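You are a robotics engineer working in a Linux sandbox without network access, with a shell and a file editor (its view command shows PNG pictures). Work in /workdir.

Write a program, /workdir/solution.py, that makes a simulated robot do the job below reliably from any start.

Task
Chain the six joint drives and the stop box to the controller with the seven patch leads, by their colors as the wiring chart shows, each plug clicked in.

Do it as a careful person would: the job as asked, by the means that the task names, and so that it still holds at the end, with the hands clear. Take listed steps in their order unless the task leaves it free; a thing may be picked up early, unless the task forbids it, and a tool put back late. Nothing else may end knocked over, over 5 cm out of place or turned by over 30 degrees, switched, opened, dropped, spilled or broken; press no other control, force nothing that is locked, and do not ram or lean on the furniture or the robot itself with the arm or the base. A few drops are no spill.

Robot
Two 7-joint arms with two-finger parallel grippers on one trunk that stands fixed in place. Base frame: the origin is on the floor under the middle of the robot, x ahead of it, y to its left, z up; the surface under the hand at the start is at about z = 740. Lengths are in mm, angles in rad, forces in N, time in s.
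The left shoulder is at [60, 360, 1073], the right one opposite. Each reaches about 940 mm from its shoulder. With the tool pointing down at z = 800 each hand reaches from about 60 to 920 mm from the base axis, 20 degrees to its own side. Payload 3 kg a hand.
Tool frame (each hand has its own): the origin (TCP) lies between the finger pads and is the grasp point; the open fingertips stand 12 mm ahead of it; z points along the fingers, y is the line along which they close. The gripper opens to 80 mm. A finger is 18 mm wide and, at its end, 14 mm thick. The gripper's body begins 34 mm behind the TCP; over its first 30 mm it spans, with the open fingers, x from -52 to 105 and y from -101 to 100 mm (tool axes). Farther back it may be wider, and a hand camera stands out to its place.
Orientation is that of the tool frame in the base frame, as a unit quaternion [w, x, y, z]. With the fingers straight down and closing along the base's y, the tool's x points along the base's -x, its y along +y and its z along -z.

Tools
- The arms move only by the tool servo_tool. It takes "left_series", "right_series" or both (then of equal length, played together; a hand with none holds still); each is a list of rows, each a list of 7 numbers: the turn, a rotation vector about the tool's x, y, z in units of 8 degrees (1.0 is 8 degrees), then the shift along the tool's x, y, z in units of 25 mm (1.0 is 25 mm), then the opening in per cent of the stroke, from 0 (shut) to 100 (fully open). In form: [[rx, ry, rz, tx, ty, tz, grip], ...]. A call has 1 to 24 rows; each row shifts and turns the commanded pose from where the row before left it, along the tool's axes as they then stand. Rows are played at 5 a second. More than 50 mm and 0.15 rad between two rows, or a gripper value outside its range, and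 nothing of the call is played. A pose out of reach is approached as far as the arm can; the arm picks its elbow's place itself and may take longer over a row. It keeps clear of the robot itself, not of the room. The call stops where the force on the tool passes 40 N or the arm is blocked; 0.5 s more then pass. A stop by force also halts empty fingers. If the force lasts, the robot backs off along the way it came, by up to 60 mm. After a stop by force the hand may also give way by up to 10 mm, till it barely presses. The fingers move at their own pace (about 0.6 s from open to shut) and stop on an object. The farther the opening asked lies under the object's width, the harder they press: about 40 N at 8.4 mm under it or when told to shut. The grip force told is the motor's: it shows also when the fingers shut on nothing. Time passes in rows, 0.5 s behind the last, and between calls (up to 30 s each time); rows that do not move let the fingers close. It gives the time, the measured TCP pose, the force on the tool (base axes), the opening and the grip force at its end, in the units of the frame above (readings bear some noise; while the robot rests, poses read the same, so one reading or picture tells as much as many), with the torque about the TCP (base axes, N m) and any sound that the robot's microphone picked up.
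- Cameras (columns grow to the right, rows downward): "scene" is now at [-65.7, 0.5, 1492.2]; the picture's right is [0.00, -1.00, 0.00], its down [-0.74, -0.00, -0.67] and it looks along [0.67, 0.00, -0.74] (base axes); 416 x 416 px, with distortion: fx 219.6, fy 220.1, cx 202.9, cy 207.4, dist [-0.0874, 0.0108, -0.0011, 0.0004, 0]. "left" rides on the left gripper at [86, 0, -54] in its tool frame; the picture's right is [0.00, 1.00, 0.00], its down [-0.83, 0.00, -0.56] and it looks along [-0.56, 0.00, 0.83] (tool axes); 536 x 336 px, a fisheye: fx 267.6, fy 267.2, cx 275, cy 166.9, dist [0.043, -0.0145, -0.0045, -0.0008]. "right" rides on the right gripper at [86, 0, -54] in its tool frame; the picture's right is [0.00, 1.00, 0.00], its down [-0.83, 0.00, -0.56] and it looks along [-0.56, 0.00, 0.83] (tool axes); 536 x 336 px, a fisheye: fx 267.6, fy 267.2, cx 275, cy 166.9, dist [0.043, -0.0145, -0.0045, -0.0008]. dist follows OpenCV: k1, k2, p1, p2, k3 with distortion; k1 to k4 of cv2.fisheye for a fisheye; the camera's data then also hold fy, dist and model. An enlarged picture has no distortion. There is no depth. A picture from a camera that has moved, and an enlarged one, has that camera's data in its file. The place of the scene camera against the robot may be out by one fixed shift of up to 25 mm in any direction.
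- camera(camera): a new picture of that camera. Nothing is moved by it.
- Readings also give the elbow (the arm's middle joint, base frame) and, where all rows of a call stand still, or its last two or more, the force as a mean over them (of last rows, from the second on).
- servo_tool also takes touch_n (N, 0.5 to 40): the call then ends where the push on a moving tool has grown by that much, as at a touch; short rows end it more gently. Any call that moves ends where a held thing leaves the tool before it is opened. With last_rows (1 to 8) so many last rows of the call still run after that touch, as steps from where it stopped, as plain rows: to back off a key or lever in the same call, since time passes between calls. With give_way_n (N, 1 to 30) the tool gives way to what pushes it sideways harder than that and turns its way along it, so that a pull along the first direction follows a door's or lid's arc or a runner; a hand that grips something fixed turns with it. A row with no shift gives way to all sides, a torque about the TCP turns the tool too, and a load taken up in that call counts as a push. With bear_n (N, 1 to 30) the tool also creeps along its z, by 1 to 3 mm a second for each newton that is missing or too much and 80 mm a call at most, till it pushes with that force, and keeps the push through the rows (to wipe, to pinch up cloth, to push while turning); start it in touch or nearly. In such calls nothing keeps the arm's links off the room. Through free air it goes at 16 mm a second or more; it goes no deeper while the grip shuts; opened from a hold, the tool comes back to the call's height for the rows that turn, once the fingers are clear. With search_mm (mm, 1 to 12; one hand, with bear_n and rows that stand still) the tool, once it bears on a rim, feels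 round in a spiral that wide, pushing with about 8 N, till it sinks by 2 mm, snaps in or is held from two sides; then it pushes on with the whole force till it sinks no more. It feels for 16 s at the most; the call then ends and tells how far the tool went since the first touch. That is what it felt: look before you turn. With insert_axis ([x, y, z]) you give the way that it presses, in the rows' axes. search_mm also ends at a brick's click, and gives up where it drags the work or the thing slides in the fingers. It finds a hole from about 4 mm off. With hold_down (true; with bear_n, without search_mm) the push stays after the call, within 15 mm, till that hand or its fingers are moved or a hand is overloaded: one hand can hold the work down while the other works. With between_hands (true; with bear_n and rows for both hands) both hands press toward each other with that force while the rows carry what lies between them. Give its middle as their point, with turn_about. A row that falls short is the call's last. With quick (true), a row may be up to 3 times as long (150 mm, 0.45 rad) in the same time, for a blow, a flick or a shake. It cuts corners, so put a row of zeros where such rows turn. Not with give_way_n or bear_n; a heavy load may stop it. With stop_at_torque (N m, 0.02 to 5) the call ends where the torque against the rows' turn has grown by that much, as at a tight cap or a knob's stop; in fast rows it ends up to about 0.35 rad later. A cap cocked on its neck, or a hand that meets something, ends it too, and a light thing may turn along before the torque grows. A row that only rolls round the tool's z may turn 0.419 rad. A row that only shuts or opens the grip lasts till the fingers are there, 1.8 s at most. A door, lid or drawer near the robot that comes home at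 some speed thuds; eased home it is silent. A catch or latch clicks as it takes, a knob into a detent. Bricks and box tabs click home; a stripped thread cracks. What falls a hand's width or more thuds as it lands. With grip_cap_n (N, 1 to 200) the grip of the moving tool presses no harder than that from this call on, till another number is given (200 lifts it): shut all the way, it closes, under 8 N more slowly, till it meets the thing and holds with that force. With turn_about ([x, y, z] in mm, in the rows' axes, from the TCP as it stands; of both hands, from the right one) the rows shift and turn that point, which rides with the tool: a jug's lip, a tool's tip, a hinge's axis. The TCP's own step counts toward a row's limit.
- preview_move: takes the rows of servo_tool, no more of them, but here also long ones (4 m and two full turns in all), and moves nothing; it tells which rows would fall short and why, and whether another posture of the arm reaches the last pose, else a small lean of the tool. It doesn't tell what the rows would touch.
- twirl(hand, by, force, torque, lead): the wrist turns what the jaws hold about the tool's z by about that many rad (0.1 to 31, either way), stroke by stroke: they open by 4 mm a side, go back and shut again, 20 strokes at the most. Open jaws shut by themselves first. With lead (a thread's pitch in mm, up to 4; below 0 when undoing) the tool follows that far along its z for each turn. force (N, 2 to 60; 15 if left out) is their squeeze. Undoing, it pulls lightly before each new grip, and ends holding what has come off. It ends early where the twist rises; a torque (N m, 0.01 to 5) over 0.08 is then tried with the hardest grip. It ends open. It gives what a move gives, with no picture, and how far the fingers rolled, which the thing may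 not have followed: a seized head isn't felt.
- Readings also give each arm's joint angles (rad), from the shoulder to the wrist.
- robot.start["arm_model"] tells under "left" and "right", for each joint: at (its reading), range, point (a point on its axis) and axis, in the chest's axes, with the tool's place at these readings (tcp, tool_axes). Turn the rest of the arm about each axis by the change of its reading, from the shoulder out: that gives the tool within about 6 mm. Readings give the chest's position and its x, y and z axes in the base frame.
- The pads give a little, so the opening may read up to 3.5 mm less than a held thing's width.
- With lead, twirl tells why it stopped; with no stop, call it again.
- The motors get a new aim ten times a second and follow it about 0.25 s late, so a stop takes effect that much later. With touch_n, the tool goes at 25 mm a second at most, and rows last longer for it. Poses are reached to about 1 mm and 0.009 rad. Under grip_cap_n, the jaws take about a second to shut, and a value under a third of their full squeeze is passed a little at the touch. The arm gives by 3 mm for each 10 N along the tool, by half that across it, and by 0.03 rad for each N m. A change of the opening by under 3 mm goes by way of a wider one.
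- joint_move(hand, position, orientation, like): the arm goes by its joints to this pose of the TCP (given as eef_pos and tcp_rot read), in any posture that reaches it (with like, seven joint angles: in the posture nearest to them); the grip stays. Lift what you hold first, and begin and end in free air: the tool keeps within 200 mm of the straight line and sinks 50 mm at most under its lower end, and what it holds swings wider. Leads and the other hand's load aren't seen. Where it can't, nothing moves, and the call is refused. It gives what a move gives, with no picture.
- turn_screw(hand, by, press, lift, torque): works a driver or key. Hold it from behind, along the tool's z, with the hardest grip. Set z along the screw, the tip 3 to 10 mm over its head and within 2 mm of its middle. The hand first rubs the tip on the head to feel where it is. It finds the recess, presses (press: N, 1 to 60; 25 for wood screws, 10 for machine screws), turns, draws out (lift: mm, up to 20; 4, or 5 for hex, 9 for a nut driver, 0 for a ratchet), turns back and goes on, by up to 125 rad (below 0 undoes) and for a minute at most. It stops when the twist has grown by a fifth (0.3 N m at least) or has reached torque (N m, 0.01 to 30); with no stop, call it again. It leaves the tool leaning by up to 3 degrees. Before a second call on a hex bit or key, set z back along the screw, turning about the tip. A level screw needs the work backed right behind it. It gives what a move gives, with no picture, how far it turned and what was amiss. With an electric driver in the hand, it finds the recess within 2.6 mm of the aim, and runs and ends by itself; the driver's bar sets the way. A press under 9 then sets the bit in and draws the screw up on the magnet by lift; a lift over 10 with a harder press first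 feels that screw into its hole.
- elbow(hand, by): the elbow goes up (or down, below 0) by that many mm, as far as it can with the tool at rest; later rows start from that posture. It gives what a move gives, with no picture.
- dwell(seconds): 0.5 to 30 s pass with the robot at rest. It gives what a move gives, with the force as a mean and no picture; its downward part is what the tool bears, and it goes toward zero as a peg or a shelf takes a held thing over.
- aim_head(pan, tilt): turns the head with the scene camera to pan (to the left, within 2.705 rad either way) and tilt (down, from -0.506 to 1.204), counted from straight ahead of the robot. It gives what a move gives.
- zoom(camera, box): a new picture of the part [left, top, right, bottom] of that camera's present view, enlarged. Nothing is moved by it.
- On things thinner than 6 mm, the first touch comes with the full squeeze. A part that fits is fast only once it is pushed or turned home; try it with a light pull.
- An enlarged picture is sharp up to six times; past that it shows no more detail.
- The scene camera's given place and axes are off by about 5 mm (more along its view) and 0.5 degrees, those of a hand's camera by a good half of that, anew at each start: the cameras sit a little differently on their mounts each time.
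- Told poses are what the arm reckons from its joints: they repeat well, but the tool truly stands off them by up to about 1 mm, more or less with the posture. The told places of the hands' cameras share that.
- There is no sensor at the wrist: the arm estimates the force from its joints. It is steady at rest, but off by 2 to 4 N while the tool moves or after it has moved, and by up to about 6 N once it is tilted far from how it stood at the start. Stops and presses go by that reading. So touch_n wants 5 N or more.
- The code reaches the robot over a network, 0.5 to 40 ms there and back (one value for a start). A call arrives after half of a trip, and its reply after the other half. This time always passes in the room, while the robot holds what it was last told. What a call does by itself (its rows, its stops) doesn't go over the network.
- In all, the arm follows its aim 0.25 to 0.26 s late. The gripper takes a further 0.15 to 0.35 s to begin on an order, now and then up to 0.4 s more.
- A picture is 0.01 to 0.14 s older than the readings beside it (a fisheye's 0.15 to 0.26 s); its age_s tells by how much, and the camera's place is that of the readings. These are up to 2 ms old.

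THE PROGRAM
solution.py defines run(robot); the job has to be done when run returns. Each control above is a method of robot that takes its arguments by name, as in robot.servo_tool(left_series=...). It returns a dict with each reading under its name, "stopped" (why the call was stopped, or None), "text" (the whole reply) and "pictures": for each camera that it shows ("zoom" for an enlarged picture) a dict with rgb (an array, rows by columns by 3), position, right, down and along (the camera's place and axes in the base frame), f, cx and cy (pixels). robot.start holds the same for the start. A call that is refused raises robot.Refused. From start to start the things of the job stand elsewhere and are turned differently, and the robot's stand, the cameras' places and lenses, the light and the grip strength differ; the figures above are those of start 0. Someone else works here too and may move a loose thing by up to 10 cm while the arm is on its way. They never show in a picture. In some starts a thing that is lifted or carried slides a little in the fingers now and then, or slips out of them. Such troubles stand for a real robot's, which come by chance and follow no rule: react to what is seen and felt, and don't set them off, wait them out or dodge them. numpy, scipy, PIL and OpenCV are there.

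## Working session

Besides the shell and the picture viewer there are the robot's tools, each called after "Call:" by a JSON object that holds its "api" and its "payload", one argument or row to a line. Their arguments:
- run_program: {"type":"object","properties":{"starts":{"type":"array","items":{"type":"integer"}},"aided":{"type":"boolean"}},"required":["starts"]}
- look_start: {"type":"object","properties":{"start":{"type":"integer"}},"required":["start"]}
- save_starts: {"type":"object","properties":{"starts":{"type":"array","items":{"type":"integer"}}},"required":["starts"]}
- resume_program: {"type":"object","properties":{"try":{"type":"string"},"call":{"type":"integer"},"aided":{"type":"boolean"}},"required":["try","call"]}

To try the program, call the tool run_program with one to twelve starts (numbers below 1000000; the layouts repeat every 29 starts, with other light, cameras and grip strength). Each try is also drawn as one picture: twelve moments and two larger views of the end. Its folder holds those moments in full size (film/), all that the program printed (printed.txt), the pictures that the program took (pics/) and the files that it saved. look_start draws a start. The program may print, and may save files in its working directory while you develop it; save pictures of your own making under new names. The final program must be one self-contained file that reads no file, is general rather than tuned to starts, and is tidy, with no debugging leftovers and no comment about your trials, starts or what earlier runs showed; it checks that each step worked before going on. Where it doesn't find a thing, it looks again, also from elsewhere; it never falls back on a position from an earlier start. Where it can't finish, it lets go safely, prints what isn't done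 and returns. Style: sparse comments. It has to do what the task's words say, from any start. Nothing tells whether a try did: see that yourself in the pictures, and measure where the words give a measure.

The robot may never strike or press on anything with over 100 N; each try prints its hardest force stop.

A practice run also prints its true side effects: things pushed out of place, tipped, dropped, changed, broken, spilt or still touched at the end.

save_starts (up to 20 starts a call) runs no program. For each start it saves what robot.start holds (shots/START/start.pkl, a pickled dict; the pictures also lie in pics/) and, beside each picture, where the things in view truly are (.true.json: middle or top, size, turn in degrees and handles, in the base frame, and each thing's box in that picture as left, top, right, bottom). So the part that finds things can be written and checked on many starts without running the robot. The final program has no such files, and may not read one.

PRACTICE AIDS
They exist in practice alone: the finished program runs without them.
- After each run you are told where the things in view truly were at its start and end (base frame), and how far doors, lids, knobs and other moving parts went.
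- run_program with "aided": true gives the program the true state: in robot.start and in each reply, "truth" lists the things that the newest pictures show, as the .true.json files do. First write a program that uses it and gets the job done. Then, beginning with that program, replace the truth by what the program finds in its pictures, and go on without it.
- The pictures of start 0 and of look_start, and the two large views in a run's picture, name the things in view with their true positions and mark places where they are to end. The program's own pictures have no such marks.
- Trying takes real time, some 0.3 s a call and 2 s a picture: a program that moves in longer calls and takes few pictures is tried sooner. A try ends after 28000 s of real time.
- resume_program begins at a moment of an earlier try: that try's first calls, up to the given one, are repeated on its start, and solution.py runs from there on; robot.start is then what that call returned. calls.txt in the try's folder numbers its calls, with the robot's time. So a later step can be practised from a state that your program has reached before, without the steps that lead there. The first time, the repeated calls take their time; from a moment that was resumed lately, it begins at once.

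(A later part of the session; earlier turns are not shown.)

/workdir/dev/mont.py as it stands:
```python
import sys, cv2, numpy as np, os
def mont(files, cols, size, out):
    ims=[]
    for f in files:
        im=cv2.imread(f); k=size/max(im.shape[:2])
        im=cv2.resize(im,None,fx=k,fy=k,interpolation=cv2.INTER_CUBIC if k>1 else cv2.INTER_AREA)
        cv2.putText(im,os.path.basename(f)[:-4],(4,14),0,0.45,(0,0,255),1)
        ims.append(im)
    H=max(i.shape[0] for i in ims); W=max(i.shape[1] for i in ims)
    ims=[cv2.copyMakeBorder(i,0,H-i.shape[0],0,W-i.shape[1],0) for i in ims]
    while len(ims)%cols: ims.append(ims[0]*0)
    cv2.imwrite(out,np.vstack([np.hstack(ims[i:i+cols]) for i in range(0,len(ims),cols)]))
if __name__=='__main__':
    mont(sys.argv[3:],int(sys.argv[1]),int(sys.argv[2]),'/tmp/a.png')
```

```bash
cd /workdir; cat dev/p4_plugs.py dev/p5_leads.py dev/p6_arm.py dev/devtools.py dev/lg.sh
```

```text
# ---------------------------------------------------------------- solids
# A box is (frame, low corner, high corner).

def hidden(eye, points, boxes):
    """Which points the boxes hide from the eye."""
    result = np.zeros(points.shape[:-1], bool)
    for frame, low, high in boxes:
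        start = frame.into(eye)
        way = frame.into(points) - start + 1e-9
        a, b = (np.array(low) - start) / way, (np.array(high) - start) / way
        enter, leave = np.minimum(a, b).max(-1), np.maximum(a, b).min(-1)
        result |= (enter < leave) & (enter < 1) & (leave > 0)
    return result


def clearance(points, boxes):
    """The least distance from the points to the boxes; below 0 inside."""
    least = np.inf
    for frame, low, high in boxes:
        local = frame.into(points)
        gap = np.maximum(np.array(low) - local, local - np.array(high))
        least = min(least, (np.linalg.norm(np.maximum(gap, 0), axis=-1) + np.minimum(gap.max(-1), 0)).min())
    return least


def module_boxes(rail):
    return [(rail, [0, -660, -40], [72, -140, 56]), (rail, [6, -660, 0], [72, -140, 62.5]),
            (rail, [0, -141, -40], [72, -39, 56]), (rail, [0, -40, -40], [72, 31, 47]),
            (rail, [14, -18, 0], [56, 18, 70]), (rail, [12, -670, -60], [72, 40, 0])]


def finger_boxes(tcp, width):
    boxes = [(tcp, [-25, -102, -70], [22, 102, -33])]
    for s in (1, -1):
        for (x, near, far, z0, z1) in ((9, -0.3, 14.5, -6, 12.3), (10.5, 4, 20, -22, -6), (11, 4, 27, -34, -18)):
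            ys = sorted([s * (width / 2 + near), s * (width / 2 + far)])
            boxes.append((tcp, [-x, ys[0], z0], [x, ys[1], z1]))
    return boxes


# ---------------------------------------------------------------- plugs
# A plug's frame: origin in the middle of its coloured body, x toward the tip, y across its wider side.

TIP, BOOT_END, PLUG_WIDTH, CABLE_LENGTH = 26.0, -26.0, 16.0, 212.0


def plug_solids():
    ball = unit(patch([0, 1, 2], [0, 1, 2], [0, 1, 2])[1:])
    body = np.vstack([s * ([11.7, 5.86, 4.94] + 2.1 * ball) for s in patch([-1, 1], [-1, 1], [-1, 1])]) - [0.8, 0, 0]
    angles = np.arange(16) * np.pi / 8
    ring = np.c_[0 * angles, np.cos(angles), np.sin(angles)]
    boot = np.vstack([ring * 5.47 + [-14.6, 0, 0], ring * 3.14 + [BOOT_END, 0, 0]])
    metal = np.vstack([patch([13, 24], [-5.9, 5.9], [-4.9, 4.9]), patch([TIP], [-5, 5], [-3, 3])])
    return body, boot, metal


SOLIDS = plug_solids()


def outline(view, plug, solid, count):
    """Points of a convex solid that lie on its outline, their outward normals, and a test for 'within'."""
    uv = view.project(plug.out(solid)).astype(np.float32)
    loop = cv2.convexHull(uv, returnPoints=False).ravel()
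    loop = np.r_[loop, loop[0]]
    steps = np.diff(uv[loop], axis=0)
    normals = unit(steps)[:, ::-1] * [1, -1]
    normals *= np.sign(np.sum((uv[loop[:-1]] - uv.mean(0)) * normals))
    length = np.r_[0, np.cumsum(np.linalg.norm(steps, axis=1))]
    at = (np.arange(count) + 0.5) / count * length[-1]
    points = np.stack([np.interp(at, length, c) for c in solid[loop].T], 1)

    def depth_within(q):
        return -np.sum((q[:, None] - uv[loop[:-1]]) * normals, 2).max(1)

    return points, normals[np.searchsorted(length, at) - 1], depth_within


def colour_outline(view, plug, boxes):
    """Where a plug's colour should end in a picture: points of the plug and the ways out of the colour."""
    (body, body_n, in_body), (boot, boot_n, in_boot), (metal, metal_n, in_metal) = (
        outline(view, plug, solid, count) for solid, count in zip(SOLIDS, (110, 50, 60)))
    eye = plug.into(view.pose.p)
    px = view.f[0] / np.linalg.norm(eye)
    body_uv, boot_uv, metal_uv = (view.project(plug.out(p)) for p in (body, boot, metal))
    from_ahead = eye[0] > 13
    keep = np.r_[(in_boot(body_uv) < -0.4 * px) & ~(from_ahead & (in_metal(body_uv) > -0.3 * px)),
                 (in_body(boot_uv) < -0.6 * px) & (boot[:, 0] > BOOT_END + 0.5),
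                 from_ahead & (in_body(metal_uv) > 0.4 * px)]
    points, normals = np.vstack([body, boot, metal])[keep], np.vstack([body_n, boot_n, -metal_n])[keep]
    seen = view.inside(view.project(plug.out(points)), 4) & ~hidden(view.pose.p, plug.out(points), boxes)
    return points[seen], normals[seen], px


def fit_plug(view, colour, guess, spread, boxes, reach=4.0):
    """A plug's pose from its outline, near the guess by spread; with the share of the outline that fits."""
    x, spread = np.zeros(6), np.array(spread, float)
    for reach in (reach, reach, 2.5, 1.5, 0.8, 0.5):
        points, n, px = colour_outline(view, guess.nudged(x), boxes)
        if len(points) < 30:
            return guess, 0.0
        image = view.colours[colour if reach > 1 else colour + ' edges']
        q, strength = find_edges(image, view.project(guess.nudged(x).out(points)), n, max(reach * px, 1.5), -1)
        ok = strength > 0.018
        scale = max(reach * px / 3, 0.7)

        def errors(x):
            return np.sum((view.project(guess.nudged(x).out(points[ok])) - q[ok]) * n[ok], 1)

        x = solve(lambda x: np.r_[soften(errors(x), scale) / (2.5 * scale), x / spread], x, [1] * 3 + [0.03] * 3)
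    return guess.nudged(x), np.sum(np.abs(errors(x)) < max(0.45 * px, 1.0)) / len(points)


class Top:
    """What one picture shows of the table, seen from above in the rail's frame."""
    CELL = 1.5

    def __init__(self, view, rail, boxes, low, high, height=7.0):
        self.rail, self.low, self.z = rail, np.array(low, float), height - SOCKET_HEIGHT
        xs, ys = (np.arange(a, b, self.CELL) for a, b in zip(low, high))
        self.grid = np.stack(np.meshgrid(xs, ys), -1)
        world = rail.out(np.dstack([self.grid, np.full(self.grid.shape[:2], self.z)]))
        uv = view.project(world)
        self.eye = rail.into(view.pose.p)
        blind = hidden(view.pose.p, world[::2, ::2], boxes).repeat(2, 0).repeat(2, 1)[:len(ys), :len(xs)]
        self.seen = view.inside(uv) & ~blind
        self.maps = {c: (np.clip((sample(view.colours[c], uv) - 0.16) / 0.2, 0, 1) * self.seen).astype(np.float32)
                     for c in set(CHART)}
        self.maps['seen'] = self.seen.astype(np.float32)
        self.maps['bright'] = sample(view.colours['bright'], uv)

    def at(self, name, xy):
        return sample(self.maps[name], (np.asarray(xy) - self.low) / self.CELL)

    def slant(self, xy):
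        return (xy - self.eye[:2]) / (self.eye[2] - self.z)

    def plugs(self, colour):
        """(score, middle, heading) of what looks like a plug, best first."""
        thick = cv2.distanceTransform((self.maps[colour] > 0.5).astype(np.uint8), cv2.DIST_L2, 5) * self.CELL
        body = cv2.GaussianBlur(thick, (0, 0), 4 / self.CELL)
        peaks = (body == ndimage.maximum_filter(body, 9)) & (thick > 4.4) & (thick < 17)
        yaws = np.arange(-np.pi, np.pi, 4 * DEG)
        axes = np.array([attitude(yaw)[:2, :2].T for yaw in yaws])
        shifts = patch(np.arange(-6, 6.1, 1.5), np.arange(-6, 6.1, 1.5), [0])[:, :2]
        # Each part: points, the way out of the plug there, how far its height shifts them, weight.
        parts = [(patch([-11, -5, 0, 5, 11], [-6, 0, 6], [0]), (0, 0), 0, 1.0),
                 (patch([-17, -21, -25, -29], [0], [0]), (0, 0), 0, 0.5),
                 (patch([15.5, 18, 23], [-4, 4], [0]), (1, 0), 6, -0.6)]
        for s in (1, -1):
            parts += [(patch([-11, -5, 0, 5, 11], [10.5 * s], [0]), (0, s), 7, -0.3),
                      (patch([-17, -22], [7.5 * s], [0]), (-1, 0), 7, -0.2)]
        found = []
        for middle in self.grid[peaks][np.argsort(-body[peaks])[:24]]:
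            score = 0.0
            for points, way, height, weight in parts:
                way = np.array(way) @ axes
                bulge = way * height * np.abs(way @ self.slant(middle))[:, None]
                xy = middle + shifts[:, None, None] + (points[:, :2] @ axes + bulge[:, None])
                score = score + weight * self.at(colour, xy).mean(-1)
            near = np.exp((score - score.max()) / 0.02)
            i, j = np.unravel_index(score.argmax(), score.shape)
            near *= np.abs(wrap(yaws - yaws[j])) < 0.5
            near /= near.sum()
            found.append((score.max() / 1.5, middle + near.sum(1) @ shifts, yaws[j] + near.sum(0) @ wrap(yaws - yaws[j])))
        kept = []
        for plug in sorted(found, key=lambda f: -f[0]):
            if plug[0] > 0.55 and all(np.linalg.norm(plug[1] - k[1]) > 13 for k in kept):
                kept.append(plug)
        return kept

    def trace(self, colour, middle, heading):
        """The cable that leaves a plug, as points 4 mm apart."""
        name = colour + ' ridge'
        if name not in self.maps:
            self.maps[name] = cv2.GaussianBlur(self.maps[colour] + 0.25 * ~self.seen, (0, 0), 1.2).astype(np.float32)
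        paths = (middle + BOOT_END * attitude(heading)[:2, 0])[None, None]
        ways, scores = np.array([heading + np.pi]), np.zeros(1)
        bends = np.array([-0.42, -0.26, -0.12, 0, 0.12, 0.26, 0.42])
        for _ in range(int(CABLE_LENGTH / 4)):
            new_ways = (ways[:, None] + bends).ravel()
            parent = np.repeat(np.arange(len(ways)), len(bends))
            ends = paths[parent, -1] + 4 * np.c_[np.cos(new_ways), np.sin(new_ways)]
            new_scores = (scores[:, None] - 1.2 * bends ** 2).ravel() + self.at(name, ends)
            order = np.argsort(-new_scores)
            keys = np.round(np.c_[ends / 1.5, new_ways / 0.15][order]) @ [1e6, 1e3, 1]
            best = order[np.sort(np.unique(keys, return_index=True)[1])[:120]]
            paths = np.concatenate([paths[parent[best]], ends[best, None]], 1)
            ways, scores = new_ways[best], new_scores[best]
        return paths[0]


# ---------------------------------------------------------------- loose leads

def on_table(xy, heading):
    """A plug lying flat, in the rail's frame."""
    return Frame([xy[0], xy[1], 7 - SOCKET_HEIGHT], attitude(heading))


class Lead:
    """A lead on the table, in the rail's frame: its plugs (the left one first) and the points that it covers."""

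    def __init__(self, top, colour, plugs, cable, merit):
        self.colour, self.merit = colour, merit
        self.plugs = sorted(plugs, key=lambda plug: -sum(plug.p[:2] @ p.R[:2, 1] for p in plugs))
        along = np.arange(BOOT_END, TIP, 2.0)
        radius = np.where(along > 13, 6.0, np.where(along > -15, 8.0, 4.5))
        cable = ndimage.zoom(cable, (2, 1), order=1)
        self.points = np.vstack([p.out(patch(along, [0], [0]))[:, :2] for p in plugs] + [cable])
        self.radius = np.r_[np.tile(radius, len(plugs)), np.full(len(cable), 2.4)]
        self.gaps = (1 - top.at(colour, self.points)) * (self.radius != 6.0) * top.at('seen', self.points)
        self.middle = self.points.mean(0)
        self.tidy = False
        if len(plugs) == 2:
            left, right = self.plugs
            self.tidy = left.into(right.p)[1] < -22 and abs(wrap(left.yaw - right.yaw)) < 60 * DEG

    def lies_on(self, other):
        apart = np.linalg.norm(self.points[:, None] - other.points, axis=2)
        hides = other.gaps[(apart < self.radius[:, None]).any(0)].sum()
        return hides > self.gaps[(apart < other.radius).any(1)].sum() + 0.5

    def within(self, frame, low, high):
        """Which of its points reach into a rectangle of that frame."""
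        local = frame.into(np.c_[self.points, np.full(len(self.points), frame.p[2])])[:, :2]
        return np.linalg.norm(local - np.clip(local, low, high), axis=1) < self.radius


def leads_in(top):
    leads = []
    for colour in sorted(set(CHART)):
        found = [f for f in top.plugs(colour) if np.linalg.norm(top.slant(f[1])) < 1.1]
        plugs = [on_table(middle, heading) for _, middle, heading in found]
        cables = [top.trace(colour, middle, heading) for _, middle, heading in found]
        pairs = []
        for i, cable in enumerate(cables):
            for j, plug in enumerate(plugs):
                apart = np.linalg.norm(cable[36:] - plug.out([BOOT_END, 0, 0])[:2], axis=1)
                if i != j and apart.min() < 12:
                    path = cable[:37 + apart.argmin()]
                    pairs.append((min(found[i][0], found[j][0]) + top.at(colour, path).mean(), i, j, path))
        free = set(range(len(plugs)))
        for merit, i, j, path in sorted(pairs, key=lambda pair: -pair[0]):
            if {i, j} <= free and merit > 1.1:
                free -= {i, j}
                leads.append(Lead(top, colour, [plugs[i], plugs[j]], path, merit + 1))
        for i in free:
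            shown = np.nonzero(top.at(colour, cables[i]) > 0.5)[0]
            if found[i][0] > 0.7 and len(shown) > 5:
                leads.append(Lead(top, colour, [plugs[i]], cables[i][:shown[-1] + 1], found[i][0]))
    for lead in leads:
        lead.merit -= 0.5 * np.linalg.norm(top.slant(lead.middle))
    return leads


def merge_leads(leads):
    """Each lead once, from the picture that shows it best."""
    kept = []
    for lead in sorted(leads, key=lambda lead: -lead.merit):
        others = [k.points for k in kept if k.colour == lead.colour]
        if not others or np.mean(np.linalg.norm(lead.points[:, None] - np.vstack(others), axis=2).min(1) < 9) < 0.6:
            kept.append(lead)
    return kept


# ---------------------------------------------------------------- arms

class Trouble(Exception):
    """A step didn't work; the job lets go, looks again and goes on."""


def hand_points(width):
    """Points on the side of the hand that can meet things, in the tool frame."""
    corners = np.array([(30, -90), (76, -61), (96, -48), (110, -68), (90, -81)], float)
    camera = [(x, y, z) for a, b in zip(corners, corners[1:]) for x, z in np.linspace(a, b, 7) for y in (-13, 0, 13)]
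    across = np.linspace(-100, 100, 26)
    fingers = [patch([-9, 0, 9], [s * (width / 2 + y) for y in ys], zs) for s in (1, -1)
               for ys, zs in (((0, 7, 14), (12, 3, -6)), ((4, 12, 20), (-14,)), ((4, 15, 26), (-22, -30)))]
    return np.vstack([camera, patch(np.linspace(-20, 20, 6), across, [-34]), patch([-31, 31], across, [-60, -80, -100]),
                      patch([-52, -28], [-15, 0, 15], [-41, -80]), *fingers])


class Arm:
    def __init__(self, robot, name):
        self.robot, self.name, self.side = robot, name, 1 if name == 'left' else -1
        start = robot.start
        self.read(start)
        self.aim, self.opening = self.tcp, 80.0
        self.lens = View(start['pictures'][name])
        self.mount = self.told = self.tcp.inverse() * self.lens.pose
        chest = Frame(start['chest position'], np.array(start['chest axes']).T)
        self.shoulder = chest.out(start['arm_model'][name]['point'][1])
        self.posture = None
        self.offset = np.zeros(3)    # of the sockets, as this arm has felt them

    def read(self, reply):
        w, x, y, z = reply[self.name + '_tcp_rot']
        self.tcp = Frame(reply[self.name + '_eef_pos'], Rotation.from_quat([x, y, z, w]).as_matrix())
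        self.width, self.joints = reply[self.name + '_width'], reply[self.name + '_joint angles']
        self.force = np.array(reply.get(self.name + '_mean force', reply[self.name + '_ft_force']))
        self.reply = reply

    def spare_reach(self, tcp):
        flange = tcp.into(self.shoulder) + [0, 0, 207]
        return 719 - np.hypot(flange[2], np.hypot(*flange[:2]) - 88)

    def off(self, goal):
        """How far the tool is from a pose, a turn counted at 100 mm."""
        return np.linalg.norm(self.tcp.p - goal.p) + 100 * np.linalg.norm(rotvec(self.tcp.R.T @ goal.R))

    def play(self, rows, **options):
        series = [[*map(float, row), float(self.opening / 0.8)] for row in rows]
        self.read(self.robot.servo_tool(**{self.name + '_series': series}, **options))
        if self.reply['stopped'] or 'bear_n' in options:
            self.aim = self.tcp
        return self.reply['stopped']

    def rows_through(self, goals, step):
        rows = []
        for start, goal in zip([self.aim, *goals], goals):
            shift, twist = goal.p - start.p, rotvec(start.R.T @ goal.R)
            n = int(max(np.linalg.norm(shift) / step, np.linalg.norm(twist) / (step * 0.003))) + 1
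            rows += [[*(twist / n / (8 * DEG)), *(shift / n / 25 @ start.R @ turn(twist * i / n))] for i in range(n)]
        return rows

    def can_follow(self, *goals):
        series = [[*map(float, row), 100.0] for row in self.rows_through(goals, 150)[:24]]
        reply = self.robot.preview_move(**{self.name + '_series': series})
        if 'fall short' in reply['text']: note('PREVIEW', reply['text'][:260])  #DEV
        return 'fall short' not in reply['text']

    def move(self, *goals, opening=None, step=48.0, settle=False, **options):
        """Straight lines through the goals; gives the reason if it was stopped."""
        self.opening = self.opening if opening is None else opening
        rows = self.rows_through(goals, step) + [[0] * 6] * (2 * settle)
        self.aim = goals[-1]
        for i in range(0, len(rows), 24):
            stopped = self.play(rows[i:i + 24], **options)
            if stopped:
                note(self.name, 'STOP', stopped[:150], self.tcp.p, self.force, 'w', self.width, self.reply.get('heard', ''))  #DEV
                return stopped
        note(self.name, 'at', self.aim.p, 'err', self.tcp.p - self.aim.p, rotvec(self.aim.R.T @ self.tcp.R) / DEG, 'F', self.force, 'w', self.width, 'j', np.array(self.joints), self.reply.get('heard', ''))  #DEV
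        if self.off(self.aim) > 9:
            self.aim = self.tcp
        return None

    def go(self, *goals, **options):
        """A move that has to arrive."""
        stopped = self.move(*goals, **options)
        if stopped or self.off(goals[-1]) > 9:
            raise Trouble(f'the {self.name} hand did not arrive ({stopped or "out of reach"})')

    def untwist(self):
        """Back into the arm's usual posture, the tool staying where it is; in free air only."""
        x, y, z, w = Rotation.from_matrix(self.tcp.R).as_quat()
        try:
            self.read(self.robot.joint_move(hand=self.name, position=self.tcp.p.tolist(), like=self.posture,
                                            orientation=[float(v) for v in (w, x, y, z)]))
        except self.robot.Refused as e:
            note('swing refused', e)  #DEV
            return
        note(self.name, 'UNTWIST', self.tcp.p, np.array(self.joints), self.reply['stopped'])  #DEV
        self.aim = self.tcp

    @property
    def holding(self):
        return self.opening == 0 and self.width > 2.5

    def set_opening(self, opening, rows=1):
        self.opening = opening
        self.play([[0] * 6] * rows)
        note(self.name, 'opening', opening, 'w', self.width, 'F', self.force, self.reply['stopped'])  #DEV

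    def look(self, point=None, size=336):
        """A picture of the hand's camera: all of it, or a square of size pixels round a point, enlarged."""
        if point is None:
            picture = self.robot.camera(camera=self.name)['pictures'][self.name]
        else:
            middle = self.lens.project(self.tcp.into(point), self.mount)
            corner = np.clip(np.round(middle - size / 2), 0, np.array(self.lens.light.shape[::-1]) - size)
            box = [int(v) for v in (*corner, *(corner + size))]
            picture = self.robot.zoom(camera=self.name, box=box)['pictures']['zoom']
        view = View(picture)
        view.tcp = Frame(self.tcp.p, view.pose.R @ self.told.R.T)
        view.pose = view.tcp * self.mount
        view.fingers = finger_boxes(view.tcp, self.width)
        keep_view(self, view, picture)  #DEV
        return view

    def calibrate(self):
        views, widths = [], []
        for opening, size in ((80, 280), (20, 140)):
            self.set_opening(opening, 4)
            views.append(self.look(self.tcp.out([0, 0, 3]), size))
            widths.append(min(self.width, 80))
        mount = fit_mount(views, widths, self.told)
        self.mount = mount or self.mount
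        note(self.name, 'mount', self.mount.p, 'told', self.told.p, mount is not None)  #DEV
        return mount is not None


np.set_printoptions(precision=2, suppress=True, linewidth=250)
import pickle, time
DEV = {'n': 0, 'job': None, 'views': []}


def note(*a):
    job = DEV['job']
    t = max(arm.reply['clock'] for arm in job.arms) if job else 0
    with open('log.txt', 'a') as f:
        print(f'[{t:6.1f}]', *[(f'{v:.2f}' if isinstance(v, float) else v) for v in a], file=f)


def dev_start(job):
    DEV['job'] = job


def keep_view(arm, view, picture):
    DEV['n'] += 1
    view.n = DEV['n']
    DEV['views'].append({'n': view.n, 'arm': arm.name, 'pose': (view.pose.p, view.pose.R), 'tcp': (view.tcp.p, view.tcp.R), 'width': arm.width, 'position': list(picture['position']), 'f': picture['f'],
                         'rail': None if DEV['job'].rail is None else (DEV['job'].rail.p, DEV['job'].rail.R), 'seated': list(DEV['job'].seated), 'clock': arm.reply['clock']})
    pickle.dump(DEV['views'], open('views.pkl', 'wb'))
    note('view', view.n, arm.name)


def keep_fit(job, view, best, boxes):
    plug, q = best
    local = job.rail.inverse() * plug
    truth = [t for arm in job.arms for t in arm.reply.get('truth', []) if 'plug' in t['name'] and np.linalg.norm(np.array(t['centre']) - plug.p) < 15]
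    note('fit', view.n, 'q', float(q), 'world', plug.p, 'ypr', Rotation.from_matrix(local.R).as_euler('ZYX', degrees=True), *[('truth', t['centre'], t['yaw'] + 90, t['tilt']) for t in truth[:1]])
    im = np.ascontiguousarray(view.rgb[:, :, ::-1]).astype(np.uint8)
    for u in view.project(plug.out(colour_outline(view, plug, boxes)[0])):
        cv2.circle(im, (int(round(u[0])), int(round(u[1]))), 1, (0, 255, 0), -1)
    cv2.imwrite(f'fit{view.n:03d}.jpg', im)


def keep_survey(job):
    t = job.tops[0]
    im = np.zeros(t.seen.shape + (3,), np.float32)
    for top in job.tops:
        im = np.maximum(im, np.dstack([top.maps['blue'], top.maps['yellow'], np.maximum(top.maps['red'], top.maps['yellow'])]) * 180 + 50 * top.seen[..., None])
    im = np.ascontiguousarray(im.astype(np.uint8))
    px = lambda xy: tuple(int(round(a)) for a in (xy[:2] - t.low) / t.CELL)
    for lead in job.leads:
        for p in lead.points[::2]:
            cv2.circle(im, px(p), 0, (0, 255, 0) if lead.tidy else (255, 0, 255), 1)
        cv2.circle(im, px(lead.plugs[0].p), 3, (255, 255, 255), -1)
    cv2.imwrite(f'survey{DEV["n"]:03d}.png', np.ascontiguousarray(im.transpose(1, 0, 2)[::-1, ::-1]))
    note('survey', DEV['n'], ' '.join(f"{l.colour[0]}{len(l.plugs)}{'' if l.tidy else '?'}({l.plugs[0].p[0]:.0f},{l.plugs[0].p[1]:.0f},{l.plugs[0].yaw / DEG:.0f})" for l in sorted(job.leads, key=lambda l: -l.middle[1])),
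         'over:', [(a.colour, b.colour) for a in job.leads for b in job.leads if a is not b and a.lies_on(b)])


def dev_peek(job, arm):
    if 'truth' in arm.reply and sum(job.seated) < 4:
        r = job.robot.camera(camera='scene')
        note('peek', arm.tcp.p, [(t['name'][0], t['centre'], t.get('yaw'), t.get('tilt'), t.get('foot_top_z'), t.get('corners')) for t in r['truth'] if t['centre'][2] > 755 and t['centre'][0] < job.rail.p[0] - 30 and abs(t['centre'][1] - arm.tcp.p[1]) < 60])
#!/bin/bash
# usage: lg.sh run [extra exclude regex]
grep -vE "\] (left|right) (at|opening|mount)|\] view|${2:-XXXX}" $1/log.txt | sed -E 's/ +/ /g; s/\[ /[/g; s/([0-9]\.[0-9])[0-9]/\1/g' | cut -c1-${W:-170}
```

```bash
cd /workdir; nproc; free -g | head -2; W=200 dev/lg.sh runs/012_start0 'fit|held|grip plan'
```

```text
2
               total        used        free      shared  buff/cache   available
Mem:               3           0           3           0           0           3
[20.7] rail [792.1 363.2 791.9] 0.0 0.9 15
[28.3] survey 8 y2(-79,43,25) b2(-142,-80,2) y2(-75,-267,9) r2(-149,-293,-5) b2(-129,-389,3) y2(-212,-474,28) b2(-68,-629,-23) over: []
[28.3] PARK blue left [-141.8 -80. -45. ] 1.5 -> [-185. -88. -45.]
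[46.8] survey 11 y2(-79,43,25) b2(-185,-86,0) y2(-75,-267,9) r2(-149,-293,-5) b2(-129,-388,3) y2(-212,-474,28) b2(-68,-629,-22) over: []
[46.8] PARK yellow left [-78.5 42.9 -45. ] 24.8 -> [-215. -184. -45.]
[73.3] survey 14 b2(-187,-90,-2) y2(-216,-183,-1) y2(-75,-267,9) r2(-149,-293,-5) b2(-129,-388,3) y2(-212,-474,28) b2(-68,-629,-22) over: []
[73.3] PARK red left [-154.7 -342.0 -45. ] -5.4 -> [-275. -364. -45.]
[98.9] survey 17 b2(-187,-90,-2) y2(-216,-183,-1) y2(-75,-267,9) r2(-288,-282,26) b2(-129,-389,3) y2(-212,-474,28) b2(-68,-630,-23) over: []
[98.9] LEAD 0 red left [-287.7 -281.6 -45. ] 26.2
[115.7] peek [731. 363.3 918.7] [('r', [654.0, 348.0, 865.0], None, None, None, [[628.0, 337.0, 851.0], [710.0, 363.0, 907.0], [710.0, 363.0, 907.0], [634.0, 359.0, 883.0]]), ('r', [734.0, 363.0, 908.
[128.6] second 1 plug [-37.8 -72.8 -40.1] cost 6.3 tcp [-36.7 -73.2 -34.7 ] yaw 8.0 room 2.3
[151.9] survey 23 b2(-186,-90,-2) y2(-216,-183,-0) y2(-75,-267,9) b2(-129,-389,3) y2(-212,-474,28) b2(-68,-630,-23) over: []
[151.9] LEAD 1 blue left [-128.9 -388.6 -45. ] 3.1
[168.0] peek [731.8 250.5 917. ] [('b', [654.0, 235.0, 867.0], None, None, None, [[627.0, 225.0, 857.0], [711.0, 250.0, 908.0], [711.0, 250.0, 908.0], [632.0, 246.0, 886.0]]), ('b', [735.0, 250.0, 908
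[180.4] second 3 plug [-39.6 -71.9 -40.0] cost 6.3 tcp [-38.6 -185.3 -34.7 ] yaw 8.0 room 2.3
[203.8] survey 29 b2(-187,-90,-2) y2(-216,-183,-0) y2(-75,-267,9) y2(-212,-474,28) b2(-68,-629,-22) over: []
[203.8] PARK yellow left [-75.4 -267.1 -45. ] 8.8 -> [-185. -316. -45.]
[229.8] survey 32 b2(-187,-90,-2) y2(-216,-183,-0) y2(-185,-316,2) y2(-212,-474,28) b2(-68,-629,-23) over: []
[229.8] LEAD 2 blue left [-186.6 -90.5 -45. ] -1.7
[257.9] second 5 plug [-45.2 -78. -39.6] cost 5.9 tcp [-44.2 -284.5 -34.7 ] yaw 0.0 room 2.3
[281.5] survey 38 y2(-208,-222,-25) y2(-185,-316,2) y2(-212,-474,28) b2(-68,-629,-22) over: []
[281.5] PARK blue right [-86.7 -676.0 -45. ] -23.7 -> [-275. -436. -45.]
[306.4] survey 41 y2(-208,-223,-25) y2(-185,-316,2) b2(-281,-363,15) y2(-212,-474,28) over: []
[306.4] LEAD 3 blue left [-280.7 -362.5 -45. ] 15.4
[335.1] second 7 plug [-33.9 -70.2 -40.6] cost 5.8 tcp [-33.2 -362.5 -34.7 ] yaw 8.0 room 2.3
[359.3] survey 47 y2(-208,-223,-24) y2(-185,-316,4) y2(-212,-474,27) over: []
[359.3] LEAD 4 yellow right [-208.0 -222.7 -45. ] -24.4
[369.1] TROUBLE the fingers met something beside the plug
[377.2] survey 50 y2(-208,-222,-26) y2(-184,-316,4) y2(-212,-475,28) over: []
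[377.2] LEAD 4 yellow right [-208.4 -222.1 -45. ] -26.3
[387.1] TROUBLE the fingers met something beside the plug
[396.0] survey 53 y2(-207,-222,-25) y2(-186,-315,0) y2(-211,-474,28) over: []
[396.0] LEAD 4 yellow right [-207.4 -222.4 -45. ] -24.5
[425.3] second 9 plug [-30.2 -64.2 -41.0] cost 6.2 tcp [-29.3 -442.5 -34.7 ] yaw 16.0 room 2.0
[449.1] survey 59 y2(-185,-315,13) y2(-207,-483,19) over: []
[449.1] LEAD 5 yellow right [-185.3 -315.0 -45. ] 13.2
[476.4] second 11 plug [-35.5 -55.5 -40.7] cost 4.6 tcp [-35.8 -519.4 -34.7 ] yaw 8.0 room 2.3
[500.5] survey 65 y2(-207,-484,20) over: []
[500.5] LEAD 6 yellow right [-207.0 -483.7 -45. ] 19.8
[528.0] second 13 plug [-31.7 -65.7 -39.8] cost 5.1 tcp [-30.8 -615.9 -34.7 ] yaw 8.0 room 2.0
[548.4] inspect 11 1.0 [-0.0 -0.4 0.1]
[548.4] inspect 12 1.0 [-0.3 -0.3 -0.0]
[548.4] inspect 13 0.9 [0.0 -0.4 0.0]
[550.9] inspect 8 1.0 [-0.3 -0.8 0.0]
[550.9] inspect 9 0.9 [-0.3 -0.6 0.0]
[550.9] inspect 10 0.9 [-0.1 -0.1 0.0]
[553.5] inspect 4 1.0 [-0. -0.8 0.0]
[553.5] inspect 5 1.0 [0.2 -0.9 0.0]
[553.5] inspect 6 1.0 [0.1 -0.8 0. ]
[553.5] inspect 7 1.0 [0.4 -0.9 0.1]
[562.0] inspect 0 1.0 [-0.0 -1.0 -0.1 ]
[562.0] inspect 1 1.0 [0.1 -0.1 -0.0]
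[562.0] inspect 2 0.8 [-0.2 -0.4 -0.1]
[562.0] inspect 3 1.0 [-0.1 0.0 0.0]
[568.2] survey 75 over: []
```

```bash
cd /workdir; W=200 dev/lg.sh runs/012_start4 'fit|held|grip plan|peek|PUSH|survey'; ls runs/012_start4 | head -30 | tr '\n' ' '
```

```text
[21.4] rail [792.2 214.0 791.9] -0.0 0.9 15
[28.6] PARK blue left [-175.2 -103.3 -45. ] -26.4 -> [-215. -100. -45.]
[48.5] PARK yellow left [-84.1 -155.2 -45. ] -32.2 -> [-245. -52. -45.]
[69.6] PARK yellow left [-77.8 11.5 -45. ] -20.0 -> [-260. -208. -45.]
[95.1] LEAD 0 red left [-107.2 -287.5 -45. ] -2.1
[122.8] second 1 plug [-32.4 -69.3 -40.3] cost 5.7 tcp [-31.5 -69.6 -34.7 ] yaw 7.9 room 2.3
[146.5] LEAD 1 blue left [-161.6 -381.6 -45. ] 2.5
[174.8] second 3 plug [-35.0 -68.9 -39.0] cost 5.6 tcp [-34.1 -182.2 -34.7 ] yaw 7.9 room 2.3
[198.3] LEAD 2 blue right [-99.4 -583.3 -45. ] -23.7
[227.5] second 5 plug [-28.8 -58.8 -40.3] cost 8.5 tcp [-30.9 -264.5 -34.7 ] yaw 15.9 room 2.0
[252.7] LEAD 3 blue right [-215.3 -116.0 -45. ] -9.2
[281.8] second 7 plug [-32.0 -63.4 -40. ] cost 5.7 tcp [-31.2 -355.6 -34.7 ] yaw 7.9 room 2.1
[306.3] LEAD 4 yellow right [-86.6 -462.3 -45. ] 15.2
[334.3] second 9 plug [-27.5 -62.5 -42.0] cost 9.0 tcp [-29.5 -440.0 -34.7 ] yaw 15.9 room 2.0
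[361.8] LEAD 5 yellow right [-240.6 -5.9 -45. ] -2.5
[393.4] second 11 plug [-19.6 -59.7 -40.9] cost 18.1 tcp [-30.0 -521.2 -34.7 ] yaw 15.9 room 2.0
[419.0] PARK yellow left [-257. -219.8 -45. ] -7.1 -> [-185. -220. -45.]
[428.8] left STOP stopped in row 5 (left hand): the force on the tool changed by as much as was asked; the commanded pose now lies on the row's line, as far along as th [531.4 -5.2 769.1] [2.3 2.1 3. 
[428.8] TROUBLE the fingers met something beside the plug
[436.6] PARK yellow left [-257.9 -219.8 -45. ] -7.1 -> [-185. -220. -45.]
[446.8] left STOP stopped in row 5 (left hand): the force on the tool changed by as much as was asked; the commanded pose now lies on the row's line, as far along as th [533.3 -7. 769.1] [0.8 3.3 3.1]
[446.8] TROUBLE the fingers met something beside the plug
[454.0] PARK yellow left [-256.7 -220.7 -45. ] -8.6 -> [-185. -220. -45.]
[463.2] left STOP stopped in row 5 (left hand): the force on the tool changed by as much as was asked; the commanded pose now lies on the row's line, as far along as th [533.7 -4.9 769.2] [-0.1 0.5 1.
[463.2] TROUBLE the fingers met something beside the plug
[470.2] LEAD 6 yellow right [-257.9 -219.3 -45. ] -8.2
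[500.6] second 13 plug [-36.1 -70.3 -40.2] cost 6.0 tcp [-34.8 -620.8 -34.7 ] yaw 7.9 room 2.3
[522.0] inspect 11 1.0 [0.3 -1.0 -0.0]
[522.0] inspect 12 0.9 [0.6 -0.4 -0.0]
[522.0] inspect 13 0.9 [0.5 -0.0 -0.0]
[524.5] inspect 8 1.0 [-0.4 -0.9 -0.0]
[524.5] inspect 9 1.0 [-0.2 -0.3 -0.0]
[524.5] inspect 10 0.9 [-0.3 0.1 -0. ]
[527.3] inspect 4 1.0 [-0.7 -1.1 -0.1]
[527.3] inspect 5 1.0 [-0.6 -0.5 -0.0]
[527.3] inspect 6 1.0 [-0.8 -0.4 -0.2]
[527.3] inspect 7 0.9 [-0.3 0.0 -0.0]
[530.1] inspect 0 1.0 [-1.2 -1.5 -0.2]
[530.1] inspect 1 1.0 [-1.1 -0.5 -0.1]
[530.1] inspect 2 0.7 [-1.2 -0.5 -0.2]
[530.1] inspect 3 1.0 [-1.0 -0.1 -0.0]
calls.txt film film.png fit009.jpg fit012.jpg fit015.jpg fit018.jpg fit019.jpg fit020.jpg fit021.jpg fit024.jpg fit025.jpg fit026.jpg fit027.jpg fit030.jpg fit031.jpg fit032.jpg fit033.jpg fit036.jpg fit037.jpg fit038.jpg fit039.jpg fit042.jpg fit043.jpg fit044.jpg fit045.jpg fit048.jpg fit049.jpg fit050.jpg fit051.jpg 
```

```bash
cd /workdir; grep -nE "^\[ *(36[0-9]|38[0-7]|40[0-9])\." runs/012_start0/log.txt | sed -E 's/ +/ /g' | cut -c1-260; echo; grep -nE "^\[ *(42[0-9])\." runs/012_start4/log.txt | sed -E 's/ +/ /g' | cut -c1-300; grep -h peek runs/012_start0/log.txt | head -1
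```

```text
300:[ 362.0] left at [ 500. 500. 1130.] err [ 0.8 0.6 -1.3] [-0.13 -0.1 0.09] F [ 1.2 1.3 -0.4] w 79.60 j [-0.29 -0.48 -0.04 2.52 0.16 0.74 -3.58] 
301:[ 365.7] right at [506.82 162.34 861.94] err [-1.22 -0.14 1.06] [-0.14 -0.16 0.07] F [ 1.09 -2.27 -1.64] w 34.60 j [ 0.76 0.66 0.19 1.69 -0.69 0.83 -1.32] 
302:[ 365.7] view 48 right
303:[ 365.7] fit 48 q 1.00 world [586.36 139.23 746.59] ypr [-23.31 -2.58 -0.26] ('truth', [586.0, 139.0, 747.0], -23.0, 90)
304:[ 365.7] grip plan 40.00 [583.6 140.41 760.64] 34 lean 22.00 room 6.20
305:[ 367.6] right at [583.6 140.41 782.64] err [-0.7 -0.11 1.46] [-0.05 0.25 0.16] F [ 1.8 -1.2 -0.3] w 34.60 j [ 0.7 0.9 0.13 1.5 -0.73 0.73 -1.4 ] 
306:[ 369.1] right at [583.6 140.41 760.64] err [-0.7 1.29 8.06] [-0.29 0.18 0.11] F [-0.7 -2.9 9.8] w 34.60 j [ 0.71 0.94 0.13 1.48 -0.74 0.73 -1.4 ] 
307:[ 369.1] TROUBLE the fingers met something beside the plug
316:[ 380.0] left at [ 500. 500. 1130.] err [ 0.3 0.1 -1.2] [-0.13 0.01 0.09] F [ 0.6 0. -2. ] w 79.60 j [-0.27 -0.48 -0.06 2.52 0.14 0.74 -3.57] 
317:[ 383.7] right at [507.47 165.11 861.94] err [-1.37 -0.21 2.06] [ 0.05 0.02 -0.07] F [ 1.39 -1.86 -2.45] w 34.30 j [ 0.72 0.68 0.25 1.67 -0.73 0.87 -1.28] 
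318:[ 383.7] view 51 right
319:[ 383.7] fit 51 q 1.00 world [586.6 139.03 746.69] ypr [-23.33 -2.83 -0.45] ('truth', [586.0, 139.0, 747.0], -23.0, 90)
320:[ 383.7] grip plan 40.00 [583.84 140.22 760.64] 34 lean 22.00 room 6.20
321:[ 385.6] right at [583.84 140.22 782.64] err [-1.44 1.08 0.96] [ 0.14 -0.02 0.17] F [ 0.7 -2.2 -0.5] w 34.30 j [ 0.66 0.91 0.19 1.5 -0.78 0.75 -1.38] 
322:[ 387.1] right at [583.84 140.22 760.64] err [-0.54 2.48 8.06] [-0.04 0.14 0.02] F [ 1.1 -1.7 10.8] w 34.30 j [ 0.67 0.94 0.18 1.47 -0.79 0.75 -1.37] 
323:[ 387.1] TROUBLE the fingers met something beside the plug
333:[ 403.1] right at [507.33 162.66 861.94] err [-1.03 0.44 1.56] [ 0.1 0.04 -0.15] F [ 0.81 -1.6 -1.57] w 33.80 j [ 0.63 0.69 0.35 1.68 -0.81 0.88 -1.26] 
334:[ 403.1] view 54 right
335:[ 403.1] fit 54 q 1.00 world [586.56 139. 746.6 ] ypr [-23.37 -2.44 -0.51] ('truth', [586.0, 139.0, 747.0], -23.0, 90)
336:[ 403.1] grip plan 7.50 [576.47 143.35 756.94] 24 lean 22.00 room 2.50
337:[ 404.8] right at [576.47 143.35 778.94] err [-1.17 1.05 1.36] [ 0.02 -0.06 -0.07] F [ 1.5 -1.4 -1.8] w 23.70 j [ 0.57 0.9 0.29 1.54 -0.92 0.7 -1.46] 
338:[ 406.2] right at [576.47 143.35 756.94] err [-1.07 0.55 1.56] [-0.01 -0.06 0.05] F [ 1.2 -1.4 -1.5] w 23.70 j [ 0.58 0.95 0.27 1.52 -0.94 0.68 -1.44] 
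339:[ 407.4] right opening 0 w 15.10 F [ 1.11 -0.7 -2.03] None
340:[ 409.2] right at [576.47 143.35 916.94] err [-1.37 -0.35 1.26] [-0.01 -0.06 0.05] F [ 1.5 -2.4 -1.2] w 15.10 j [ 0.5 0.66 0.39 1.62 -0.78 0.86 -1.6 ] 

346:[ 422.0] right at [ 500. -500. 1130.] err [1.3 0.2 0.2] [-0.04 -0.1 0.22] F [-1.4 1.6 1.6] w 80.00 j [ 0.64 -0.76 -0.87 2.48 -0.64 0.89 -2.98] 
347:[ 425.4] left at [456.54 -6.59 861.98] err [-2.44 0.89 -0.78] [-0.04 -0.17 0.1 ] F [1.02 2.92 0.9 ] w 33.60 j [ 0.99 0.29 -0.28 2.4 -0.77 0.19 -1.8 ] 
348:[ 425.4] view 54 left
349:[ 425.4] fit 54 q 1.00 world [536.29 -6.25 746.67] ypr [-6.97 -2.14 0.48] ('truth', [536.0, -6.0, 747.0], -7.0, 90)
350:[ 425.4] grip plan 40.00 [533.32 -5.88 760.68] 34 lean 22.00 room 6.20
351:[ 427.1] left at [533.32 -5.88 782.68] err [-2.32 0.88 -0.88] [-0.09 -0.17 0.22] F [1.8 1.2 1.1] w 33.60 j [ 0.87 0.61 -0.26 2.16 -0.73 0.07 -1.87] 
352:[ 428.8] left STOP stopped in row 5 (left hand): the force on the tool changed by as much as was asked; the commanded pose now lies on the row's line, as far along as th [531.4 -5.2 769.1] [2.3 2.1 3. ] w 33.40 
353:[ 428.8] TROUBLE the fingers met something beside the plug
354:[ 429.9] left opening 46.40 w 46.50 F [2.3 1.35 2.28] None
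[ 115.7] peek [731.  363.3 918.7] [('r', [654.0, 348.0, 865.0], None, None, None, [[628.0, 337.0, 851.0], [710.0, 363.0, 907.0], [710.0, 363.0, 907.0], [634.0, 359.0, 883.0]]), ('r', [734.0, 363.0, 908.0], -89.0, 91, [900.0, 915.0], None), ('r', [676.0, 323.0, 773.0], -157.0, 24, [745.0, 801.0], None)]
```

View /workdir/runs/012_start0/film.png

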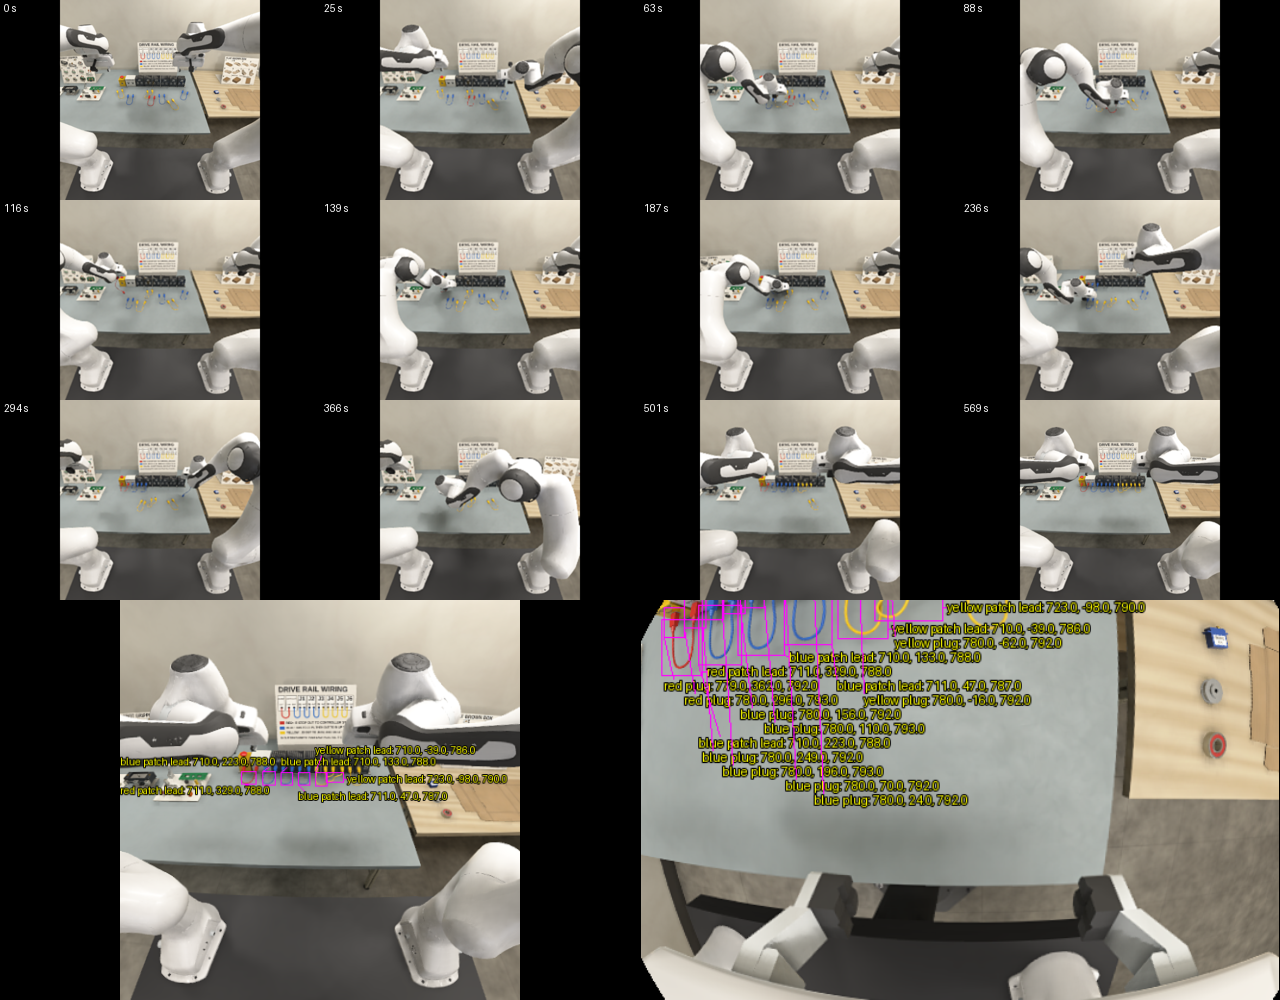

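```bash
cd /workdir; ls runs/012_start0/fit0[67]* | tr '\n' ' '; python3 dev/mont.py 3 420 runs/012_start0/fit048.jpg runs/012_start4/fit054.jpg runs/012_start0/fit070.jpg runs/012_start0/fit071.jpg runs/012_start0/survey047.png runs/012_start4/survey053.png
```

```text
runs/012_start0/fit060.jpg runs/012_start0/fit061.jpg runs/012_start0/fit062.jpg runs/012_start0/fit063.jpg runs/012_start0/fit066.jpg runs/012_start0/fit067.jpg runs/012_start0/fit068.jpg runs/012_start0/fit069.jpg runs/012_start0/fit070.jpg runs/012_start0/fit071.jpg runs/012_start0/fit072.jpg runs/012_start0/fit073.jpg 
```

View /tmp/a.png

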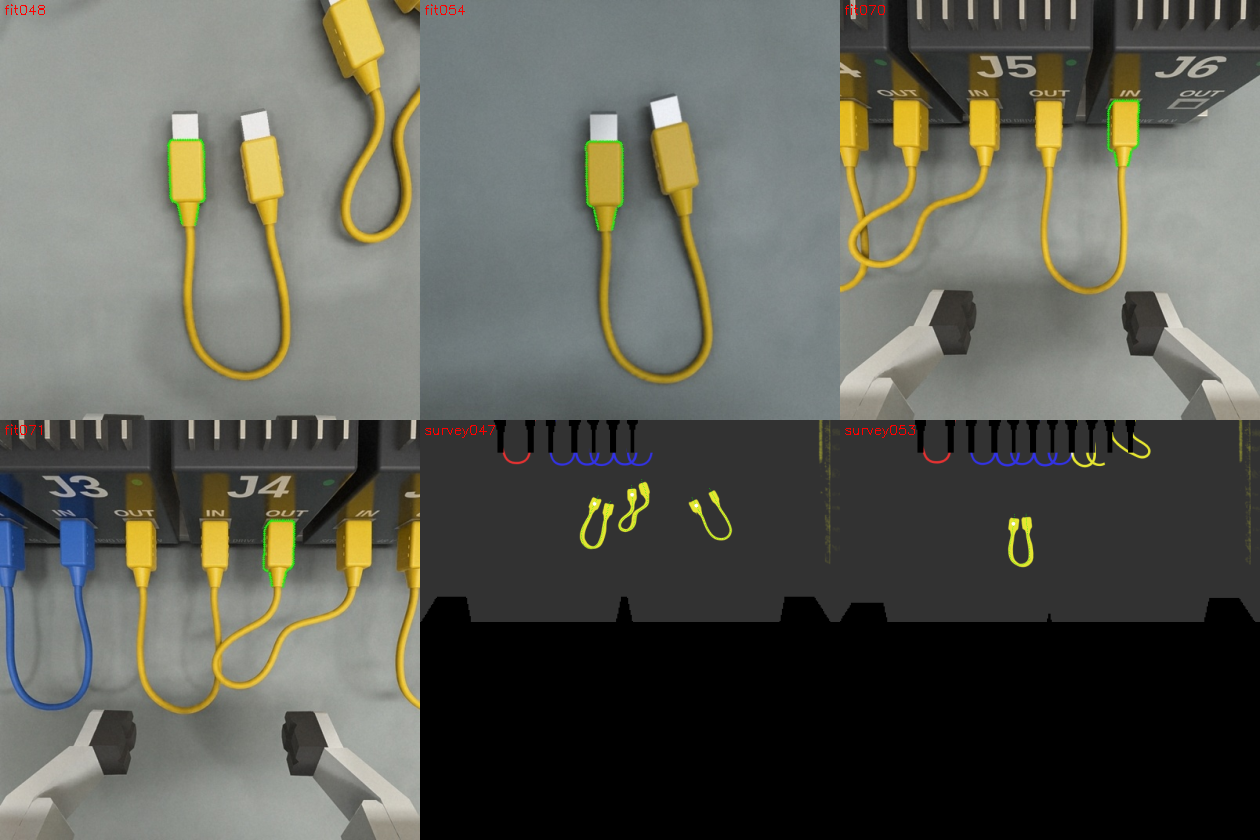

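```bash
cd /workdir; python3 dev/mont.py 3 420 runs/012_start0/survey029.png runs/012_start0/survey032.png runs/012_start0/survey038.png runs/012_start0/survey041.png runs/012_start0/fit030.jpg runs/012_start0/fit033.jpg; awk -F'[][]' '$2>203 && $2<232' runs/012_start0/log.txt | sed -E 's/ +/ /g; s/ j \[.*//; s/([0-9]\.[0-9])[0-9]/\1/g' | cut -c1-150
```

```text
[ 203.8] right at [ 522.7 -142.1 1126.9] err [-0.3 -0.3 -0.1] [ 0.0 -0.1 0.2 ] F [ 1. -0.3 -2.5] w 79.8
[ 203.8] view 28 left
[ 203.8] view 29 right
[ 203.8] survey 29 b2(-187,-90,-2) y2(-216,-183,-0) y2(-75,-267,9) y2(-212,-474,28) b2(-68,-629,-22) over: []
[ 203.8] PARK yellow left [ -75.4 -267.1 -45. ] 8.8 -> [-185. -316. -45.]
[ 207.3] right at [ 500. -500. 1130.] err [-0.2 -0.2 -0.6] [ 0.0 -0.1 0.1] F [ 0.8 -1.2 -2.2] w 79.8
[ 210.6] left at [641.0 67.2 861.9] err [ 0.6 -0.0 -0.3] [-0.2 0.0 -0.0] F [-0.0 0.7 0.8 ] w 33.8
[ 210.6] view 30 left
[ 210.6] fit 30 q 1.0 world [719.2 95.0 746.0] ypr [10.4 -2.0 0.2]
[ 210.6] grip plan 0.0 [716.2 94.5 756.9] 34 lean 22.0 room 1.8
[ 212.4] left at [716.2 94.5 778.9] err [ 0.3 0.0 -0.2] [ 0.1 0.1 -0.0] F [-0.1 0.2 1. ] w 33.8
[ 213.9] left at [716.2 94.5 756.9] err [ 0.7 0.3 -0.1] [ 0.0 0.1 -0.0] F [-0.5 -0.7 0.5] w 33.8
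[ 215.2] left opening 0 w 15.1 F [-0.5 -0.6 0.1] None
[ 217.3] left at [691.2 94.4 916.9] err [ 0.4 0.0 -0.1] [ 0.2 0.0 -0.1] F [-0.3 1.4 -1.2] w 15.1
[ 219.2] left at [625.7 47.0 818.6] err [ 0.4 -0.7 0.7] [ 0.1 0.0 -0.0] F [-1.3 0.8 1.1] w 15.1
[ 220.5] left at [605.7 47. 766.6] err [ 0.7 0.4 -0.2] [ 0.2 0.0 -0. ] F [ 0.3 -0.9 0. ] w 15.1
[ 221.6] left at [605.7 47. 758.6] err [ 0.3 -0.3 -0.0] [ 0.2 0.0 -0. ] F [-0.7 -0.1 0. ] w 15.1
[ 222.7] left opening 28.1 w 28.1 F [-0.8 0.1 -0.3] None
[ 223.8] left at [590.7 46.9 803.6] err [ 0.5 0.5 -0.5] [ 0.2 0.0 -0. ] F [ 0.5 1.5 -0.1] w 28.1
[ 226.9] left at [ 522.2 267.8 1126.9] err [ 0.3 0.4 -0.2] [-0.0 -0.1 -0.2] F [-0.1 0.0 0.2] w 80.1
[ 229.8] right at [ 522.7 -142.1 1126.9] err [-0.5 -0.2 -0.0] [ 0.0 -0.1 0.2 ] F [ 2.1 -0.7 -1.8] w 79.8
[ 229.8] view 31 left
[ 229.8] view 32 right
[ 229.8] survey 32 b2(-187,-90,-2) y2(-216,-183,-0) y2(-185,-316,2) y2(-212,-474,28) b2(-68,-629,-23) over: []
[ 229.8] LEAD 2 blue left [-186.6 -90.5 -45. ] -1.7
```

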